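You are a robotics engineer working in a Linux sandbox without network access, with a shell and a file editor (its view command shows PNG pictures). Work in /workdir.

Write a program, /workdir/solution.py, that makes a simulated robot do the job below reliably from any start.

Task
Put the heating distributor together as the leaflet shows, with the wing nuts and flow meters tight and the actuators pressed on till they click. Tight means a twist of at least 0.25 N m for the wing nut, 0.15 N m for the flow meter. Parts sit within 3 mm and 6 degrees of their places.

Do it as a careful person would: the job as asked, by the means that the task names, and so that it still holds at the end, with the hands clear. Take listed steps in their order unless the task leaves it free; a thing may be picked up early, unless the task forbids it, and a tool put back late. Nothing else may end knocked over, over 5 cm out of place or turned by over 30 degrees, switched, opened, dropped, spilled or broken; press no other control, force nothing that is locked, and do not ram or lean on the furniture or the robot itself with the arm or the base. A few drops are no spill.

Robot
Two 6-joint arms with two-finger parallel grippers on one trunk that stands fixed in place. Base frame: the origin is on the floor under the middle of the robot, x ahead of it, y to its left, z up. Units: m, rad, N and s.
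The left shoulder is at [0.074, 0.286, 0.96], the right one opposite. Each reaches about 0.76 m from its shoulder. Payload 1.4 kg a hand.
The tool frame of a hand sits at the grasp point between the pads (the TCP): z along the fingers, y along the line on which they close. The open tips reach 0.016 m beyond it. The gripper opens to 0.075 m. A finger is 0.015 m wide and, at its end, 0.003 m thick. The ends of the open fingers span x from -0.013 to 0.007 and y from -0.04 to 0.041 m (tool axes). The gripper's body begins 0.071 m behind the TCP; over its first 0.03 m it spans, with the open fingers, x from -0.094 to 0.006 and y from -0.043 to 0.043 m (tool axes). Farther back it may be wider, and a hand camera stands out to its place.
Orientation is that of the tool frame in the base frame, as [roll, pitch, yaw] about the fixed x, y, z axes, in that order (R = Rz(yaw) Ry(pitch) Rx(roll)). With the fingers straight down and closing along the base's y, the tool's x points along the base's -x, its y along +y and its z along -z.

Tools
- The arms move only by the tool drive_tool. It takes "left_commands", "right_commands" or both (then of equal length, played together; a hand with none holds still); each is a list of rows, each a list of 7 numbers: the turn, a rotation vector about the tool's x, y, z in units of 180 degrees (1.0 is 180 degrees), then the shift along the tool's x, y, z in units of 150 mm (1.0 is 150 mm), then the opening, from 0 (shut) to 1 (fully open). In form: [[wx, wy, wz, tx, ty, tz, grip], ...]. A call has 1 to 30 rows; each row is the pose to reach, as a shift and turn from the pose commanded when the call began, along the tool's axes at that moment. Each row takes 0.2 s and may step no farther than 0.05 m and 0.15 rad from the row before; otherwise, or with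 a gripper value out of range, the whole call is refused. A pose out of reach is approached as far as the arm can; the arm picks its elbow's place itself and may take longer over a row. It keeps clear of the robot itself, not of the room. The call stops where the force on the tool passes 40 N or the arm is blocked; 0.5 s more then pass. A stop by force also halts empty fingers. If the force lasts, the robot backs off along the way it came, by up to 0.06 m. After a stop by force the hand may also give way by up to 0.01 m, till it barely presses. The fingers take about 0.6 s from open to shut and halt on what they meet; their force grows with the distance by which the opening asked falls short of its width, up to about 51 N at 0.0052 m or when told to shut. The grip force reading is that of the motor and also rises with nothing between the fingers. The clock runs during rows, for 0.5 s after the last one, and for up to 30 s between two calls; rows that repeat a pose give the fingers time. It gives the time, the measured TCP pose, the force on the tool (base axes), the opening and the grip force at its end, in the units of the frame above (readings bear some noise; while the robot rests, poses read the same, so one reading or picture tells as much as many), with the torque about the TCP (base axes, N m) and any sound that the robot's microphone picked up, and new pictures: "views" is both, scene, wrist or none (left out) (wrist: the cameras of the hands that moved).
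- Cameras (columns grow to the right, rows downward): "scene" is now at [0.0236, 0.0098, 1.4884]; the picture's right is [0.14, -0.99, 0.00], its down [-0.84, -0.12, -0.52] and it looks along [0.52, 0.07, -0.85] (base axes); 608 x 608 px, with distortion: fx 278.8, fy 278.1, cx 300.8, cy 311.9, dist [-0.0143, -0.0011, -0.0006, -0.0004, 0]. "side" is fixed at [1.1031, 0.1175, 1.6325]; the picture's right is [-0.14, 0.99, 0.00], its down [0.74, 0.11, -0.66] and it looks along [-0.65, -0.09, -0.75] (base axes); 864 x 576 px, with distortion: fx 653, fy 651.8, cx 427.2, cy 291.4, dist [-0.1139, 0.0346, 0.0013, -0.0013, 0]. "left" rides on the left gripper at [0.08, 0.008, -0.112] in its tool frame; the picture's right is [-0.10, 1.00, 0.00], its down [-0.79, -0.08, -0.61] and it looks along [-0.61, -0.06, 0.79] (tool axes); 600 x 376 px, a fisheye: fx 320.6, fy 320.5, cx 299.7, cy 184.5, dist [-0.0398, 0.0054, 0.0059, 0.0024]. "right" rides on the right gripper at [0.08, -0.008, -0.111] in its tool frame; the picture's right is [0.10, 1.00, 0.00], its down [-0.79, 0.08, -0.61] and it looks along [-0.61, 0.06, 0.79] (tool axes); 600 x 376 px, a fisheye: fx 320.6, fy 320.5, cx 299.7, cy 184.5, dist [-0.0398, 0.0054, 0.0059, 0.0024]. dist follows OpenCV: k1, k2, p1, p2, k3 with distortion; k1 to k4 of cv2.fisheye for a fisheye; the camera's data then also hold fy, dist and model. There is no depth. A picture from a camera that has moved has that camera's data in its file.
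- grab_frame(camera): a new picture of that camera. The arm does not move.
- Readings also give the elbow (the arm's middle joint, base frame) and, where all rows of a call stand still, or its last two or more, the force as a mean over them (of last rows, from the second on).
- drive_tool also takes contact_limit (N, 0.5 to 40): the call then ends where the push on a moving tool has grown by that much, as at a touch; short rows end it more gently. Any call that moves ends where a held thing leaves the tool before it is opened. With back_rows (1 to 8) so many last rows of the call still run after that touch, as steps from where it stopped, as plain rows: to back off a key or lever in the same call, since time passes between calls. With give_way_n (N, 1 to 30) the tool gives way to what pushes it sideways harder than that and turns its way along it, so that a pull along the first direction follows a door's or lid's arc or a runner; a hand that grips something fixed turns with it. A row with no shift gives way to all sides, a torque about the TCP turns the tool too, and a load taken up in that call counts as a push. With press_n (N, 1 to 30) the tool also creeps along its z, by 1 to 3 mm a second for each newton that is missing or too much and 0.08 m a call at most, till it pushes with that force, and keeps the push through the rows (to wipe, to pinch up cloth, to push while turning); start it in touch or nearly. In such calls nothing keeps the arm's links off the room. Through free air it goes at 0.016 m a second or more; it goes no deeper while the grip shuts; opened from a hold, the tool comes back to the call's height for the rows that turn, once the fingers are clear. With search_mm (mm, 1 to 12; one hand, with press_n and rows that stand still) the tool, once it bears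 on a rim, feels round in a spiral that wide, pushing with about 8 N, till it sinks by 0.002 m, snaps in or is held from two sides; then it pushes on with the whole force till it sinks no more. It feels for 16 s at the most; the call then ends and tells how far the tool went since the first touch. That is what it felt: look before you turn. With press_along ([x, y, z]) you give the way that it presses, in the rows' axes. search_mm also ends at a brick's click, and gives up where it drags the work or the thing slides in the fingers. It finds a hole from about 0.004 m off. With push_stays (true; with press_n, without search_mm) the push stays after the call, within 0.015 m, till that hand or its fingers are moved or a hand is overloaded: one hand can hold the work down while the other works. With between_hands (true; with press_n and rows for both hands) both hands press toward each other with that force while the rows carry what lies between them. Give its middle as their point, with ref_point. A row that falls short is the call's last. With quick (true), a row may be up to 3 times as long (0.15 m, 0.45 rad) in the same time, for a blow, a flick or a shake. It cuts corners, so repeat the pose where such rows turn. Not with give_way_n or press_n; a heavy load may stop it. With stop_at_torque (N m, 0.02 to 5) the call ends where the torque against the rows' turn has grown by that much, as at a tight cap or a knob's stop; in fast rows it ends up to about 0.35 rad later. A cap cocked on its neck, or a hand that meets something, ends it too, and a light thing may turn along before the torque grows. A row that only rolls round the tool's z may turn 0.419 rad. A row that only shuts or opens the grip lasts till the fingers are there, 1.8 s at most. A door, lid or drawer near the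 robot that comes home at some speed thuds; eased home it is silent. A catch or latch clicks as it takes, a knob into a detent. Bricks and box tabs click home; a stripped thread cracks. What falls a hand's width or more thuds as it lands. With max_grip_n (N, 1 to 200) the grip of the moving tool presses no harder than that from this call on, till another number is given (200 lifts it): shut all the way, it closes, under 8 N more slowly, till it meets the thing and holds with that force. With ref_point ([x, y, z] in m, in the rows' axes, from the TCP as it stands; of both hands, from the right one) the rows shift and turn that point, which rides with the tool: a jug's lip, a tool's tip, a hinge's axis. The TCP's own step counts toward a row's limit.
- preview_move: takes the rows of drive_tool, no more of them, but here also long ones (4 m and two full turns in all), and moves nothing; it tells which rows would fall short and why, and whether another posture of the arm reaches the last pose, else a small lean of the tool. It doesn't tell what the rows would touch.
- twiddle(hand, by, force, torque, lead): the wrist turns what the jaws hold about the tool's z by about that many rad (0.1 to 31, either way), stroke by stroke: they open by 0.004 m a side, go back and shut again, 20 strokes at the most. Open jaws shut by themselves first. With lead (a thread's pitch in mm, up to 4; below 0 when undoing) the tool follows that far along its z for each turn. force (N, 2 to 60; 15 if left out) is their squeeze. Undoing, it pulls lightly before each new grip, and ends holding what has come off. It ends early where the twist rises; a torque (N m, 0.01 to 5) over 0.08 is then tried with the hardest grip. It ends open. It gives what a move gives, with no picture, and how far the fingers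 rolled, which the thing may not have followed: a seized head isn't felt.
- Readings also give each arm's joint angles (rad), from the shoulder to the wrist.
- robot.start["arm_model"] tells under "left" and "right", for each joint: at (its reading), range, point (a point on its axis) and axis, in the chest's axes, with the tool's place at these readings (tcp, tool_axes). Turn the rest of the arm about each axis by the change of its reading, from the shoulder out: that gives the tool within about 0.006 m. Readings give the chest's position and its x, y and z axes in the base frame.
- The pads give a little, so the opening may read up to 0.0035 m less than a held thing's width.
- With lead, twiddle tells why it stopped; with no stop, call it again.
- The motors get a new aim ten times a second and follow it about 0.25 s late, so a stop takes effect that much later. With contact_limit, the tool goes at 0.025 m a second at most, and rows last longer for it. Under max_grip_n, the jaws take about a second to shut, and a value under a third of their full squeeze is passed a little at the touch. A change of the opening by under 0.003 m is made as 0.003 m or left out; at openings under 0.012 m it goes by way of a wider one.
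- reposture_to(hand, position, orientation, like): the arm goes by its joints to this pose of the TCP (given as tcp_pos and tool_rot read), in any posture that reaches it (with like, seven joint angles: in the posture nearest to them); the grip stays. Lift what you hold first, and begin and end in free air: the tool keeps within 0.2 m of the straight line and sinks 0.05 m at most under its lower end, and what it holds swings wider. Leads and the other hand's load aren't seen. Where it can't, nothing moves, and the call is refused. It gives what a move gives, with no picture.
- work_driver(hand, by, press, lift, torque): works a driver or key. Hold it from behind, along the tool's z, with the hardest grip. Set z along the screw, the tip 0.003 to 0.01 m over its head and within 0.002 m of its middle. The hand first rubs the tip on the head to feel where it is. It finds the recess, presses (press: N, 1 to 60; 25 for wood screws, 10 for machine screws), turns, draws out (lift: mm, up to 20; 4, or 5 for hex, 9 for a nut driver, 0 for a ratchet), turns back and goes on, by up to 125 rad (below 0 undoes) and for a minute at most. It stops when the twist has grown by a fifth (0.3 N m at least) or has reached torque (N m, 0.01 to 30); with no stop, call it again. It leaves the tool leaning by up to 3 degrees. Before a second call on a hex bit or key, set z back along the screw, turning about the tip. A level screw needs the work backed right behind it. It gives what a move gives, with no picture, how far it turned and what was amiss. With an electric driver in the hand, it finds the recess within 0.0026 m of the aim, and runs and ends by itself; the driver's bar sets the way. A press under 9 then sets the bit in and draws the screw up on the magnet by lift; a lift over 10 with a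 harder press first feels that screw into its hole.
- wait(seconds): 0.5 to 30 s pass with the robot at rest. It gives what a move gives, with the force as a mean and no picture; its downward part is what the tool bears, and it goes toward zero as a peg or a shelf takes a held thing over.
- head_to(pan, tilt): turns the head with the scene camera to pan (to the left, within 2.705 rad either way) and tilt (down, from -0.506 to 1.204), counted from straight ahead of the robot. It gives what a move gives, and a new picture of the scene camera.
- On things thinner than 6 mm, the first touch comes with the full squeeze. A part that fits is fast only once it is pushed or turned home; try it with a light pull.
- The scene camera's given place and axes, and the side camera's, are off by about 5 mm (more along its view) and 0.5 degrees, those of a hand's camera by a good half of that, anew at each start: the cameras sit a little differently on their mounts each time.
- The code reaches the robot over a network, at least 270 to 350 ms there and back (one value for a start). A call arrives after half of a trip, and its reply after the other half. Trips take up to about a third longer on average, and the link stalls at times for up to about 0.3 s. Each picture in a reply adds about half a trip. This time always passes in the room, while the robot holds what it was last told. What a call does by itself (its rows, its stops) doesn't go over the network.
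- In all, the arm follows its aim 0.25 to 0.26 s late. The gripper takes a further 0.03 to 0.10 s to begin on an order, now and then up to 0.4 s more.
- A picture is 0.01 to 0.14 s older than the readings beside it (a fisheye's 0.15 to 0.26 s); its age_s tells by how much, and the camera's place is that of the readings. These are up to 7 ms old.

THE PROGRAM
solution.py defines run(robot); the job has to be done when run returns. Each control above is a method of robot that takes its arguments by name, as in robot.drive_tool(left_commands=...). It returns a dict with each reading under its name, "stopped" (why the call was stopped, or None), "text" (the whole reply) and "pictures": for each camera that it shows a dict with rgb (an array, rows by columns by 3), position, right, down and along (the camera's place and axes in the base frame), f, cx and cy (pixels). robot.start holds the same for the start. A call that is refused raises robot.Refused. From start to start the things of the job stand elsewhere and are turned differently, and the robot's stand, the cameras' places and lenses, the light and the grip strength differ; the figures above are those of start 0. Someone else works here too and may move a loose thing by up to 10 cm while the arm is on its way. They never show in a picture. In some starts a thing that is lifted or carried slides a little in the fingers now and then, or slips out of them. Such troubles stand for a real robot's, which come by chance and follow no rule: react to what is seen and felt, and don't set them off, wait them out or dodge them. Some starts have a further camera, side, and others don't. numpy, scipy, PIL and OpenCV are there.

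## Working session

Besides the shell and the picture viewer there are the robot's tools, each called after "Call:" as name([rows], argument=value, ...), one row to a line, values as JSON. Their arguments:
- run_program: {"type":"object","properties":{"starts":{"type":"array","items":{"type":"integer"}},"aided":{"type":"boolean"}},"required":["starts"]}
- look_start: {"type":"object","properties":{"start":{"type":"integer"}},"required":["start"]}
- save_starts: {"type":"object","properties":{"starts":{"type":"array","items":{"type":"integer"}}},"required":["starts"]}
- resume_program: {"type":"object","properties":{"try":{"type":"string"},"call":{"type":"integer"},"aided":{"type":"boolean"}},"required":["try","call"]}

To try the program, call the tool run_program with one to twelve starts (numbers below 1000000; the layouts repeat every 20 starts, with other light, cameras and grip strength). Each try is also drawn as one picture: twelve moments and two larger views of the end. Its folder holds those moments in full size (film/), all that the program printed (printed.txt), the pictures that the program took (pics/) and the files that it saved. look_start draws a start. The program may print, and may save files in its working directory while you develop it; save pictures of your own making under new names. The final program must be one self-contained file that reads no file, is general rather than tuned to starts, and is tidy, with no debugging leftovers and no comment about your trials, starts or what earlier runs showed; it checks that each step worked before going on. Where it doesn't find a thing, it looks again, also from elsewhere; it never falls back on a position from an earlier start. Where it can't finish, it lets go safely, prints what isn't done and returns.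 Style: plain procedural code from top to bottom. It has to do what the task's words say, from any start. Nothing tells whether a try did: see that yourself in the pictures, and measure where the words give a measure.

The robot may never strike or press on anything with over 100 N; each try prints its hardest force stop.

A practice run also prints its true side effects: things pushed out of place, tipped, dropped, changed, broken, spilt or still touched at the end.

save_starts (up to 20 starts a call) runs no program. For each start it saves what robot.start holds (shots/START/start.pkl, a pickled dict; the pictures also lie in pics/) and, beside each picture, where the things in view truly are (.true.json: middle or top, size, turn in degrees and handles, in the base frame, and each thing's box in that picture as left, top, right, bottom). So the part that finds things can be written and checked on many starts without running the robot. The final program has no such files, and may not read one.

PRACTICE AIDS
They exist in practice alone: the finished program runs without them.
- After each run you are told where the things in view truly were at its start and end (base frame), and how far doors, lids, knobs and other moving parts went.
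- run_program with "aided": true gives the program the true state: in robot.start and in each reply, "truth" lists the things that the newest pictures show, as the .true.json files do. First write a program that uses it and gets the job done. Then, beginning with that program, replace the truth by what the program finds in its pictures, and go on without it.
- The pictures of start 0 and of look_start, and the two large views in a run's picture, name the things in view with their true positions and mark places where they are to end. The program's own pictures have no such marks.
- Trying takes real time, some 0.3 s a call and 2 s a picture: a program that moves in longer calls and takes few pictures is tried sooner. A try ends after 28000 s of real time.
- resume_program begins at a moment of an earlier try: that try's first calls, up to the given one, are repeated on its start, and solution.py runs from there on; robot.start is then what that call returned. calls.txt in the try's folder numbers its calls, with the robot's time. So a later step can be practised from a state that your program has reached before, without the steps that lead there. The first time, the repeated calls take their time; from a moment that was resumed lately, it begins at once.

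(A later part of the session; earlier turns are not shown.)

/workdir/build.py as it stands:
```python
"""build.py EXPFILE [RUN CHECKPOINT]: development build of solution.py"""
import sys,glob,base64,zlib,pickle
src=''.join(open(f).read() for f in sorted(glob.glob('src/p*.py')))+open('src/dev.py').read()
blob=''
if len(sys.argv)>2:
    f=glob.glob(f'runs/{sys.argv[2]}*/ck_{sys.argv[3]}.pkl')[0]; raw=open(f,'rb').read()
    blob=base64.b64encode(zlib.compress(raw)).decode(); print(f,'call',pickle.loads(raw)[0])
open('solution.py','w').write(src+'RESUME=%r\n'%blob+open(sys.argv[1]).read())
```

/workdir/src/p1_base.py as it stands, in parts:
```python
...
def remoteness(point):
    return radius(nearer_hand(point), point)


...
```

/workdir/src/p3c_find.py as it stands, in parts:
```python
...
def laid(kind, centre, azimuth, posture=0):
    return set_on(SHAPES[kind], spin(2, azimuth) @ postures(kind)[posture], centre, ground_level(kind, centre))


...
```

```bash
cd /workdir; cat exp_x.py; cat src/p7_skills.py
```

```text
def main(robot):
    global cradles,set_jaws
    AIDED[0]=1
    begin(robot); get_bearings(); checkpoint('cal')
    real_jaws=set_jaws; F=[7]
    set_jaws=lambda h,w,force=200: real_jaws(h,w,F[0] if force==7 else force)
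    def made(po,cond):
        frame=postures('nut')[po]; out=[]
        for tilt,turn in itertools.product(np.radians([-45,-40,-35,-30,-25,25,30,35,40,45]),(0,np.pi)):
            contact=frame[:,2]*.016-Z*.0062 if cond else frame[:,2]*.0145
            depth=min(.0075,contact[2]-(SHAPES['nut'].triangles@frame[2]).min()-.0005)
            tool=pad_pose(contact,pointing(turn,tilt),depth)
            if cond==3:
                low=frame@[.0207,0,.0165]; low=low if low[2]<0 else frame@[-.0207,0,.0165]
                tool=pose(low+Z*.0005,spin(0,.14*np.sign(frame[2,0]*frame[1,0])))@pose(-low)@tool
            out.append(new_grasp(pose(rotation=frame.T)@tool,.041,3*S.random.random(),fits=False))
        return out
    S.random=np.random.default_rng(int(S.reply['time']*1000)); n=[S.random.integers(4)]; ROLL=[0]
    def cycle():
        nut=min(loose('nut'),key=lambda t:-min(gap_between(t,o) for o in S.things if o is not t)+(remoteness(middle(t))>.45)); make_sure_of(nut); where=settled('nut',nut.pose); stops=[]; po=posture_of('nut',where)
        for h in HANDS: S.arm[h].failures=[]
        for k,(spot,cost) in enumerate(free_spots(nut)):
            for az in AZIMUTHS:
                for to in ((po,) if po in(3,4) else (3,4)):
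                    up=laid('nut',spot,az,to) if po in(3,4) else set_on(nut.shape,spin(2,az)@ON_SIDE@spin(2,.15 if to==3 else -.15),spot,TABLE)
                    stops.append((up,cost+3*abs(remoteness(spot)-.38),laid('nut',spot,az,to),(k,az,to)))
        cond=n[0]%4; F[0]=[7,7,3.5,5][cond] if po in(3,4) else 7
        gs=made(po,cond) if po in(3,4) else [g for f in {po,0} for g in grasps('nut',f)]
        plan=cheapest_way(nut,[where],[],stops,[(h,g) for h in HANDS for g in gs]) or plan_carry(nut,[],np.array([[9,9,9.]]))
        test=po in(3,4) and plan.grasp in gs
        say('CYCLE',po,cond if test else -1,tilts(where@plan.grasp.tool),near(nut))
        pick(plan,nut)
        if test:
            n[0]+=1; S.robot.wait(seconds=12); shift(plan.hand,lifted(tool_pose(plan.hand),.02)); say('HELD',opening(plan.hand),near(nut))
        lay(plan.hand,plan.goal,plan.rest)
    real=cradles
    def blue():
        global cradles
        cradles=lambda p:[c for c in real(p) if c[0][2,2]<np.cos(.65) and c[0][2,2]>.5 or c[0][2,2]>.999]
        plan=fetch('blue bar',goals_for('blue bar')); cradles=real; say('FETCHED',plan and plan.steps,near(S.arm[plan.hand].load)); put_aside(plan.hand)
    steps=[clear_the_way,lambda:fit_one('red bar'),blue] if posture_of('blue bar',things_of('blue bar')[0].pose) else []
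    for step in steps+[cycle]*20:
        if S.reply['time']>900: break
        try: persevere(step,1+2*(step is not cycle))
        except Setback as e: say('GAVE UP',e)


# ---------------------------------------------------------------- picking and placing

def fitting(base, seats, entry, rest, turns, play, pushes, grip):
    """How a kind is fitted: on what, where, how far above its seat it enters and first comes to rest, into how many
    equal turns its symmetry is split, how far off it still goes in, with what pushes, and how hard it is held."""
    return SimpleNamespace(**locals())


FITTINGS = {'red bar': fitting('stand', [(0, 0.055, 0.067)], 0.02, 0, 1, 0.0025, (2, 5, 8), 200),
            'blue bar': fitting('stand', [(0, -0.055, 0.067)], 0.02, 0, 1, 0.0025, (2, 5, 8), 200),
            'strap': fitting('stand', [(x, 0, 0.0735) for x in (-0.105, 0.105)], 0.0205, 0, 2, 0.0013, (0.5, 2.5), 200),
            'nut': fitting('stand', [(x, 0, 0.0895) for x in (-0.105, 0.105)], 0.0165, 0.008, 24, 0.0011, (1, 3), 200),
            'meter': fitting('red bar', [(x, 0, 0.018) for x in (0, -0.05, 0.05)], 0.01, 0.005, 24, 0.0011, (1, 3), 40),
            'actuator': fitting('blue bar', [(x, 0, 0.017) for x in (0, -0.05, 0.05)], 0.011, 0.001, 24, 0.0011, (1.5, 4), 40)}


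def base_of(kind):
    return things_of(FITTINGS[kind].base)[0]


def put_in_place(kinds):
    for kind in kinds:
        for thing in things_of(kind):
            if thing.place is not None:
                thing.pose = base_of(kind).pose @ thing.place


def locate_stand(view, kind):
    """Refit the stand together with the bars that lie in it, and then the bar that carries a kind."""
    stand = things_of('stand')[0]
    members = [(stand, np.eye(4))] + [(bar, bar.place) for bar in things_of(*BARS) if bar.place is not None]
    sightings = [(view, thing.shape, relative, scene_around(view, thing, S.arm[view.camera].load)) for thing, relative in members]
    found = fit(sightings, levelled(stand.pose), (0.006, 0.006, 0.004, 0.015, 0.015, 0.03))
    say('stand', round(found.share, 2), found.hits, err(stand.pose, found.pose), mm(np.sqrt(np.diag(found.spread))))
    if found.share < 0.4:
        guess = match_at(view, gains(view, *[thing for thing, _ in members]), 'stand', middle(stand), 0.1)[1]
        moved = fit(sightings, guess, (0.01, 0.01, 0.004, 0.015, 0.015, 0.06), (16, 12, 8, 5, 3, 2, 2))
        found = moved if moved.share > 0.55 and moved.hits > 1.5 * found.hits + 40 else found
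    stand.pose = found.pose
    put_in_place(FITTINGS)
    if base_of(kind) is not stand:
        bar = base_of(kind)
        bar.pose = fit_thing(view, bar, (0.001, 0.0007, 0.0005, 0.002, 0.002, 0.003), (4, 3, 2, 2)).pose
        say('bar', err(stand.pose @ bar.place, bar.pose))
        put_in_place([kind])


def locate_load(view):
    """Refit what the hand holds: close to how it was taken, unless the picture shows that it has slid."""
    arm = S.arm[view.camera]
    thing = arm.load
    others, across = scene_around(view, thing), view.tool[:3, 1]
    doubt = np.array([0.001, 0.0005, 0.001, 0.008, 0.008 if thing.kind in SMALL else 0.03, 0.008])
    found = fit([(view, thing.shape, arm.taken, others)], view.tool, doubt, (8, 5, 3, 2, 2))
    level = unit(np.cross(across, Z))
    pads = pose(apply(view.tool, 0.008 * Z), np.array([level, across, np.cross(level, across)]).T)
    between = inverse(pads) @ view.tool @ arm.taken
    slid = fit([(view, thing.shape, between, others)], pads, doubt * [0.5 if thing.kind == 'nut' else 4, 1.5, 4, 2, 10, 2],
               (20, 16, 12, 8, 5, 3, 2, 2))
    say('load', round(found.share, 2), found.hits, err(np.eye(4), inverse(view.tool) @ found.pose), 'slid', round(slid.share, 2), slid.hits, err(pads, slid.pose))
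    if slid.share > max(0.45, found.share + 0.15) and slid.hits > found.hits:
        thing.pose = slid.pose @ between
        arm.taken = inverse(view.tool) @ thing.pose
    else:
        thing.pose = found.pose @ arm.taken
    arm.hold = inverse(view.tool) @ centred(view, thing.kind, thing.pose)
    if apart(view.tool @ arm.hold, thing.pose)[0] > 0.003:
        arm.taken = arm.taken @ inverse(thing.pose) @ view.tool @ arm.hold


def approach(hand, thing, relative, width, stages):
    """Bring the hand to a pose in a loose thing's frame, looking before each stage: (distance left, tolerance).

    A thing that was found again just where a close picture had failed to show it is taken to be there.
    """
    known = thing.pose = settled(thing.kind, thing.pose)
    travel(hand, solve_many(hand, backed(known @ relative, 0.04)), width=width)
    for distance, within in stages:
        view, thing.pose = look(hand), known
        there = track(view, thing)
        snap(view, 'locate')
        if not there and np.linalg.norm(middle(thing) - thing.doubted) > 0.008:
            thing.seen, thing.doubted = 1.0, middle(thing)
            raise failure(hand, 'the %s is not where it was' % thing.kind)
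        if np.any(apart(known @ relative, thing.pose @ relative) > np.array([0.012, 0.2])):
            thing.seen = 0.1 if posture_of(thing.kind, thing.pose) != posture_of(thing.kind, known) else 1.0
            raise Setback('the %s does not lie as expected' % thing.kind)
        goal = thing.pose @ relative
        settle(hand, backed(goal, distance), 0.01 * Z, goal[:3, 2], within, (0.002 + distance / 5, 0.04))


def pick(plan, thing):
    """Take a thing and lift it. A lying nut is held gently; a shallow grasp is closed with the fingers on the table."""
    hand, grasp, arm = plan.hand, plan.grasp, S.arm[plan.hand]
    by_tips = thing.kind == 'nut' and grasp.width > 0.03
    approach(hand, thing, plan.turn @ grasp.tool, plan.width, [(0.018, 0.002), (0, 0.001), (0, 0.0006)][:3 if by_tips else 2])
    if by_tips or grasp.rough and thing.kind == 'meter':
        lower(hand, 0.004, (1,))
    say('at grasp', err(np.eye(4), inverse(thing.pose @ plan.turn @ grasp.tool) @ tool_pose(hand)))
    arm.hold = inverse(tool_pose(hand)) @ thing.pose @ plan.turn
    arm.squeeze = 7 if thing.kind == 'nut' and not grasp.fits else FITTINGS[thing.kind].grip
    set_jaws(hand, 0, arm.squeeze)
    say('closed', opening(hand), S.reply[hand + '_grasp_force'], force(hand))
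    if opening(hand) < 0.003 or not grasp.rough and abs(opening(hand) - grasp.width) > 0.004:
        set_jaws(hand, plan.width)
        thing.seen = 1.0
        S.blanks.append(middle(thing))
        raise failure(hand, 'the fingers missed the ' + thing.kind)
    arm.hold = arm.taken = pose((0, -(arm.hold @ grasp.tool)[1, 3], 0)) @ arm.hold
    arm.load, arm.weight, arm.gripped = thing, BAR_WEIGHT * (thing.kind in BARS), opening(hand)
    shift(hand, lifted(tool_pose(hand), 0.035), 0.006)
    if grasp.fits:
        view = look(hand)
        locate_load(view)
        snap(view, 'held')
        arm.taken = arm.hold


def nod(hand, rise, push=0.0):
    """Raise or lower the hand by the shoulder alone, so that the other joints stay as they are."""
    q, shoulder = joints(hand), np.eye(6)[1]
    turn = rise / jacobian(hand, q, forward(hand, q)[:3, 3])[2, 1]
    follow(hand, [q + shoulder * turn * k / 4 for k in range(1, 5)], free=False, push=push * shoulder)


def lower(hand, depth, pushes):
    """Nod down by `depth`, leaning on what is in the way with one push after another. Returns whether it got there."""
    goal = tool_pose(hand)[2, 3] - depth
    for push in pushes:
        nod(hand, goal - tool_pose(hand)[2, 3], push)
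        say('  lower', push, mm(tool_pose(hand)[2, 3] - goal), S.reply[hand + '_ft_force'])
        if tool_pose(hand)[2, 3] < goal + 0.002:
            return True
    return False


def withdraw(hand):
    """Take the hand a little way back, or else up."""
    for goal in (backed(tool_pose(hand), 0.035), lifted(tool_pose(hand), 0.035)):
        path = straight(hand, tool_pose(hand), goal, 0.008)
        if path and follow(hand, path):
            return


def release(hand, extra=0.011):
    arm = S.arm[hand]
    thing, arm.weight = arm.load, 0
    thing.pose = tool_pose(hand) @ arm.hold
    set_jaws(hand, 0, arm.squeeze)
    set_jaws(hand, opening(hand) + extra)
    arm.load = None
    withdraw(hand)


def lay(hand, where, rest):
    """Leave the load on the table at a pose, from which it settles to another."""
    arm = S.arm[hand]
    thing, tool = arm.load, where @ inverse(arm.hold)
    travel(hand, solve_many(hand, lifted(tool, 0.03)))
    shift(hand, lifted(tool, 0.003), 0.005, free=False)
    lower(hand, tool_pose(hand)[2, 3] - tool[2, 3] + 0.005, (2, 5) if thing.kind in BARS else (1,))
    release(hand, ROLLING_ROOM if thing.kind in BARS and apart(where, rest)[1] > 0.1 else 0.011)
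    thing.pose, thing.seen, thing.tumbled = rest, 1.0, thing.tumbled or apart(where, rest)[1] > 0.1
    say('laid', near(thing))


def put_aside(hand):
    """Leave the load on a free place of the table, or else on whatever is below it."""
    arm = S.arm[hand]
    thing, grasp = arm.load, new_grasp(inverse(arm.hold), opening(hand), 0)
    stops, thing.tumbled = stopovers(thing, tool_pose(hand)[:3, 3], None), True
    costs = way_costs(thing, np.array([stop[0] for stop in stops]), slice(0, 0), hand, grasp)
    costs += [stop[1] + 12 * max(0.42, radius(hand, stop[0][:3, 3])) for stop in stops]
    for k in np.argsort(costs)[:min(300, np.isfinite(costs).sum())]:
        if lies_free(thing, stops[k][0]) and room_for(hand, grasp, thing, stops[k][0], grasp.width + 0.011) >= 0:
            return lay(hand, stops[k][0], stops[k][2])
    for _ in range(10):
        if not lower(hand, 0.02, (2,)):
            break
    release(hand)
    lose(thing, thing.pose)


def nudges(thing, where):
    """Ways to move a thing with a fingertip, on top of it or behind it: (cost, start, stroke, push, the thing's shift)."""
    points, found = apply(where, load_points(thing.kind)), []
    top, raised = points[points[:, 2] > points[:, 2].max() - 0.001].mean(0), points[points[:, 2] > points[:, 2].min() + 0.005]
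    for way in np.array([spin(2, angle)[:, 0] for angle in np.arange(24) * np.pi / 12]):
        rolling = np.linalg.norm(np.cross(way, where[:3, 2])) if thing.kind in SMALL[1:] else 0
        behind = np.r_[top[:2], points[:, 2].min() + 0.005] - way * (((top - points) @ way).max() + 0.014)
        for start, length, push in ((top - 0.003 * way, 0.06 - 0.045 * rolling ** 2, 3), (behind, 0.06, 0), (behind, 0.035, 0)):
            rooms = [gap(raised + way * length * k / 4, 0, [thing], 0.04, 0) for k in range(5)]
            if min(rooms) > min(0.004, rooms[0] - 0.001) and on_map(S.table, top + way * length) > 0.04 + 0.05 * rolling:
                nearer = [max(0.5, remoteness(point)) for point in (top, top + way * length)]
                cost = 100 * (nearer[1] - nearer[0] + rooms[0] - rooms[-1]) + (6 * rolling if push else 1)
                found.append((cost, start, way * (length + 0.012 * (not push)), push, way * length))
    return found


def drag(thing):
    """Bring a thing that cannot be taken nearer or into the open with the shut fingertips. Returns whether it could."""
    where, options = settled(thing.kind, thing.pose), []
    attitudes = np.radians(list(itertools.product(range(-120, 121, 15), range(0, 73, 6), (0, 45, -45, 90, -90, 105, -105))))
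    for hand in HANDS if thing.kind not in BARS else ():
        rotations = np.array([pointing(bearing(hand, middle(thing)) + swing, tilt, roll) for swing, tilt, roll in attitudes])
        lowest = [-0.001, 0, 0.015] - np.clip(4 * rotations[:, 2], -1, 1) * [0.0065, 0.003, 0]
        hands = np.array([pose(-rotation @ corner, rotation) for rotation, corner in zip(rotations, lowest)])
        awkward = 0.5 * np.abs(attitudes[:, 0]) + attitudes[:, 1] + np.abs(np.cos(attitudes[:, 2]))
        for cost, start, stroke, push, moved in nudges(thing, where):
            tools = pose(start) @ hands
            costs = cost + awkward + 2 * np.maximum(reach_cost(hand, tools, 0.03), reach_cost(hand, pose(stroke) @ tools, 0.03))
            options += [(costs[k], hand, tools[k], stroke, push, moved) for k in np.argsort(costs)[:200] if np.isfinite(costs[k])]
    for _, hand, tool, stroke, push, moved in sorted(options, key=lambda option: option[0]):
        stages = [(pose(stroke * k / 4) @ tool, [thing] * bool(k or push)) for k in range(5)] + [(backed(tool, 0.025), [])]
        if all(arm_gap(hand, solve_many(hand, stage), 0, left_out) > 0.001 for stage, left_out in stages):
            say('drag', thing.kind, hand, tilts(tool), push, mm(stroke))
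            relative = inverse(where) @ lifted(tool, 0.007 * bool(push))
            approach(hand, thing, relative, 0, [(0.01, 0.002), (0, 0.0015)])
            tool, thing.seen = lifted(thing.pose @ relative, -0.007 * bool(push)), 1.0
            path = straight(hand, tool, pose(stroke) @ tool, 0.004)
            if path is None:
                raise failure(hand, 'the %s is out of reach' % thing.kind)
            follow(hand, [solve_many(hand, tool)] * 4, free=False, push=push)
            follow(hand, path, free=False, push=push, pushing=True)
            nod(hand, 0.03)
            thing.pose = pose(moved) @ thing.pose
            S.arm[hand].failures.append(tool)
            say('dragged', near(thing))
            return True
    return False


# ---------------------------------------------------------------- bringing a part into its seat

def height_over(hand, where):
    """How far the load is above a pose on its base."""
    arm = S.arm[hand]
    return (tool_pose(hand) @ arm.hold)[2, 3] - (base_of(arm.load.kind).pose @ where)[2, 3]


def likeness(first, second):
    """How alike the load looks in two pictures of the hand that holds it; far below 1 if it has turned in the fingers."""
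    arm = S.arm[second.camera]
    spots = pixels(second, apply(second.tool @ arm.hold, skin(arm.load.shape, 0.002) * [0.9, 0.7, 0.9])).T[::-1]
    shades = [ndimage.map_coordinates(view.linear.mean(-1), spots, order=1, mode='nearest') for view in (first, second)]
    return np.corrcoef(np.log(np.array(shades) + 0.01))[0, 1]


def side_play(hand):
    """How far the hand gets when it is eased up and moved gently from side to side."""
    tool, reached = lifted(tool_pose(hand), 0.002), []
    for side in (0.006, -0.006, 0):
        shift(hand, tool @ pose(Y * side), 0.004, free=False)
        reached.append(tool_pose(hand)[:3, 3])
    say('side play', mm((reached[0] - reached[1]) @ tool[:3, 1]), mm(reached[2] - tool[:3, 3]))
    return (reached[0] - reached[1]) @ tool[:3, 1]


def hover(hand, entry, looks):
    """Hold the load just over a pose on its base, on the arc that the shoulder takes.

    Gives where that arc arrives on the pose's level, in the base's frame.
    """
    arm, kind = S.arm[hand], S.arm[hand].load.kind
    tip = Z * 0.012 * (kind == 'strap')
    for _ in range(looks):
        view = arm.view = look(hand)
        locate_stand(view, kind)
        locate_load(view)
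        snap(view, 'hover')
        point, target = apply(arm.hold, tip), apply(base_of(kind).pose @ entry, tip)
        way = unit(jacobian(hand, joints(hand), target)[:3, 1])
        goal = pose(0.005 * way / way[2]) @ base_of(kind).pose @ entry @ inverse(arm.hold)
        before = apply(tool_pose(hand), point)
        say('hover', err(tool_pose(hand) @ arm.hold, goal @ arm.hold), near(arm.load))
        settle(hand, goal, point, way, FITTINGS[kind].play / 2, (0.003, 0.035))
        if np.linalg.norm(apply(tool_pose(hand), point) - before) < 0.003:
            break
    now = apply(tool_pose(hand), point)
    return apply(inverse(base_of(kind).pose), now + way * (target[2] - now[2]) / way[2])


def enter(hand, seat):
    """Bring the load over its seat and feel it in, trying the likeliest spot that is left each time.

    Pictures tell least along the line of sight; the height at which the load meets a stud shows the error on that line.
    """
    arm, kind = S.arm[hand], S.arm[hand].load.kind
    fits = FITTINGS[kind]
    entry = expected = lifted(seat, fits.entry)
    travel(hand, solve_many(hand, lifted(base_of(kind).pose @ entry, 0.018) @ inverse(arm.hold)))
    if kind == 'meter':
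        hover(hand, pose(0.008 * Y) @ entry, 2)
        lower(hand, height_over(hand, entry) + 0.008, fits.pushes)
        say('rim at', mm(height_over(hand, entry)), near(arm.load))
        entry = lifted(entry, np.clip(height_over(hand, entry), -0.006, 0.006))
        nod(hand, 0.006)
    spots = np.stack(np.meshgrid(*[np.arange(-0.0075, 0.0076, 0.0003)] * 2, [0]), -1)[:, :, 0]
    ahead = unit(np.cross(tool_pose(hand)[:3, 1], Z))
    along, across = np.moveaxis(spots @ base_of(kind).pose[:3, :3].T @ np.array([ahead, np.cross(Z, ahead)]).T, -1, 0)

    def odds(centre, length, width):
        return np.exp(-0.5 * (((along - centre) / length) ** 2 + (across / width) ** 2))

    chance = odds(0, 0.0015, 0.0009) + 0.15 * odds(0, 0.004, 0.001) + 0.04 * odds(0, 0.003, 0.003)
    for attempt in range(6 if kind in BARS else 18):
        aim = spots.reshape(-1, 3)[ndimage.gaussian_filter(chance, fits.play / 0.0005, mode='constant').argmax()]
        earlier, landing = arm.view, hover(hand, pose(aim) @ entry, 2 if attempt else 4) - entry[:3, 3]
        say('likeness', attempt and round(likeness(earlier, arm.view), 2))
        if attempt and kind == 'nut' and likeness(earlier, arm.view) < 0.5:
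            break
        inside = lower(hand, height_over(hand, entry) + min(0.008, fits.entry - fits.rest - 0.0005), fits.pushes)
        say('PECK', kind, attempt, mm(aim[:2]), mm(landing[:2]), inside, mm(height_over(hand, entry)), where_truly(hand, seat))
        height, sight = height_over(hand, entry), (tool_pose(hand) @ arm.hold)[:3, 3] - arm.view.pose[:3, 3]
        if height < -0.0035 and side_play(hand) < 0.007 if kind == 'nut' else inside:
            return
        if height > 0.003 and entry[2, 3] < expected[2, 3]:
            entry = lifted(entry, min(height, expected[2, 3] - entry[2, 3]))
        if not attempt and kind in ('nut', 'strap'):
            chance += odds(np.clip(height * (sight @ ahead) / sight[2], -0.006, 0.006), 0.0015, 0.0009)
        chance *= 1 - 0.85 * np.exp(-(np.linalg.norm((spots - landing)[..., :2], axis=-1) / fits.play) ** 4)
        nod(hand, 0.005 + 0.01 * inside - height_over(hand, entry))
        if inside or abs(opening(hand) - arm.gripped) > 0.003:
            break
    raise failure(hand, 'the %s does not go into its seat' % kind)


def set_down(hand, seat):
    """Take the load, which has entered its seat, all the way down and let go."""
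    fits = FITTINGS[S.arm[hand].load.kind]
    rest = lifted(seat, fits.rest)
    if fits.entry - fits.rest > 0.012:
        shift(hand, lifted(tool_pose(hand), -height_over(hand, rest) - 0.002), 0.004, free=False)
    if not fits.rest or height_over(hand, rest) > 0.003:
        lower(hand, height_over(hand, rest) + 0.002, fits.pushes[:2])
    release(hand)


def check_place(hand, thing):
    """Make sure by pictures that a thing sits where it was put; if not, it counts as loose again."""
    for roll in (None, 0, 1.5, -1.5):
        view = look(hand) if roll is None else look_at(middle(thing), roll, 0.24)
        if view:
            place, thing.place = thing.place, None
            locate_stand(view, thing.kind)
            thing.place, thing.pose = place, base_of(thing.kind).pose @ place
            found = confirm(view, gains(view, thing), thing, thing.pose)
            off = to_vector(inverse(thing.pose) @ found.pose)
            snap(view, 'placed')
            say('PLACED', thing.kind, '%.2f %.2f %d' % (found.share, found.score, found.hits), mm(off[:3]), deg(off[3:]), near(thing))
            limit = [0.004] * 3 + [0.15, 0.15, 4] if thing.kind in SMALL else [0.0022, 0.003, 0.003, 0.04, 0.06, 0.08]
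            if found.share > 0.4 and found.hits > 20 and (np.abs(off) < limit).all():
                thing.place = place @ pose(off[:3] * [1, 0.5, 0] * (thing.kind in BARS))
                return
    thing.place, thing.pose, thing.seen = None, found.pose, 1.0 if found.rating < 1 else 0.2
    raise Setback('the %s does not sit right' % thing.kind)
```

```bash
cd /workdir; cp -r src src_c15a; python3 - <<'E'
s=open('exp_x.py').read()
s=s.replace("test=po in(3,4) and plan.grasp in gs","test=po in(3,4) and any(plan.grasp is g for g in gs)")
s=s.replace("        cond=n[0]%4;","""                if po not in(3,4):
                    flat=laid('nut',spot,az,0); stops.append((flat,cost+40+3*abs(remoteness(spot)-.38),flat,(k,az,0)))
        cond=n[0]%4;""")
i=s.index("    real=cradles"); j=s.index("    for step in steps+")
s=s[:i]+"    steps=[]\n"+s[j:]
s=s.replace("global cradles,set_jaws","global set_jaws")
open('exp_x.py','w').write(s)
E
cat exp_x.py | tail -22; python3 build.py exp_x.py; for r in runs/058_*; do echo $r; grep -c CYCLE $r/log.txt; grep CYCLE $r/log.txt | cut -c1-60 | head -4; done 2>&1 | head -60
```

```text
        for h in HANDS: S.arm[h].failures=[]
        for k,(spot,cost) in enumerate(free_spots(nut)):
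            for az in AZIMUTHS:
                for to in ((po,) if po in(3,4) else (3,4)):
                    up=laid('nut',spot,az,to) if po in(3,4) else set_on(nut.shape,spin(2,az)@ON_SIDE@spin(2,.15 if to==3 else -.15),spot,TABLE)
                    stops.append((up,cost+3*abs(remoteness(spot)-.38),laid('nut',spot,az,to),(k,az,to)))
                if po not in(3,4):
                    flat=laid('nut',spot,az,0); stops.append((flat,cost+40+3*abs(remoteness(spot)-.38),flat,(k,az,0)))
        cond=n[0]%4; F[0]=[7,7,3.5,5][cond] if po in(3,4) else 7
        gs=made(po,cond) if po in(3,4) else [g for f in {po,0} for g in grasps('nut',f)]
        plan=cheapest_way(nut,[where],[],stops,[(h,g) for h in HANDS for g in gs]) or plan_carry(nut,[],np.array([[9,9,9.]]))
        test=po in(3,4) and any(plan.grasp is g for g in gs)
        say('CYCLE',po,cond if test else -1,tilts(where@plan.grasp.tool),near(nut))
        pick(plan,nut)
        if test:
            n[0]+=1; S.robot.wait(seconds=12); shift(plan.hand,lifted(tool_pose(plan.hand),.02)); say('HELD',opening(plan.hand),near(nut))
        lay(plan.hand,plan.goal,plan.rest)
    steps=[]
    for step in steps+[cycle]*20:
        if S.reply['time']>900: break
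        try: persevere(step,1+2*(step is not cycle))
        except Setback as e: say('GAVE UP',e)
runs/058_start600
1
[56 t166] CYCLE 0 -1 10/48 ([0.361, -0.138, 0.748], 151.0, 9
runs/058_start603
20
[61 t176] CYCLE 0 -1 30/8 ([0.31, -0.204, 0.748], -174.0, 90
[82 t230] CYCLE 1 -1 5/33 ([0.331, -0.257, 0.751], 30.0, 0)
[99 t261] CYCLE 1 -1 5/33 ([0.338, -0.259, 0.751], 0.0, 0)
[115 t289] CYCLE 1 -1 5/33 ([0.338, -0.259, 0.751], 1.0, 0)
runs/058_start604
1
[59 t179] CYCLE 0 -1 5/33 ([0.363, -0.238, 0.748], 113.0, 90
runs/058_start609
1
[56 t160] CYCLE 0 -1 15/53 ([0.351, 0.146, 0.748], -114.0, 9
runs/058_start610
1
[71 t202] CYCLE 0 -1 5/33 ([0.346, -0.205, 0.748], -72.0, 90
runs/058_start612
1
[171 t409] CYCLE 0 -1 15/53 ([0.326, -0.094, 0.748], 8.0, 90
runs/058_start614
3
[59 t180] CYCLE 0 -1 15/23 ([0.338, -0.245, 0.748], -126.0, 
[82 t230] CYCLE 0 -1 50/88 ([0.313, -0.159, 0.748], 3.0, 90)
[88 t250] CYCLE 0 -1 50/88 ([0.313, -0.159, 0.748], 3.0, 90)
runs/058_start615
3
[185 t431] CYCLE 0 -1 40/78 ([0.378, 0.047, 0.748], 76.0, 90
[203 t471] CYCLE 0 -1 40/78 ([0.38, -0.202, 0.748], 153.0, 9
[228 t532] CYCLE 2 -1 25/63 ([0.609, -0.297, 0.747], 115.0, 
runs/058_start617
1
[56 t165] CYCLE 0 -1 10/28 ([0.386, -0.19, 0.748], 161.0, 90
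runs/058_start618
3
[58 t155] CYCLE 0 -1 45/83 ([0.443, -0.142, 0.748], 72.0, 90
[92 t227] CYCLE 2 -1 25/63 ([0.436, -0.137, 0.747], 90.0, 11
[110 t264] CYCLE 2 -1 25/63 ([0.456, -0.129, 0.747], -156.0,
```

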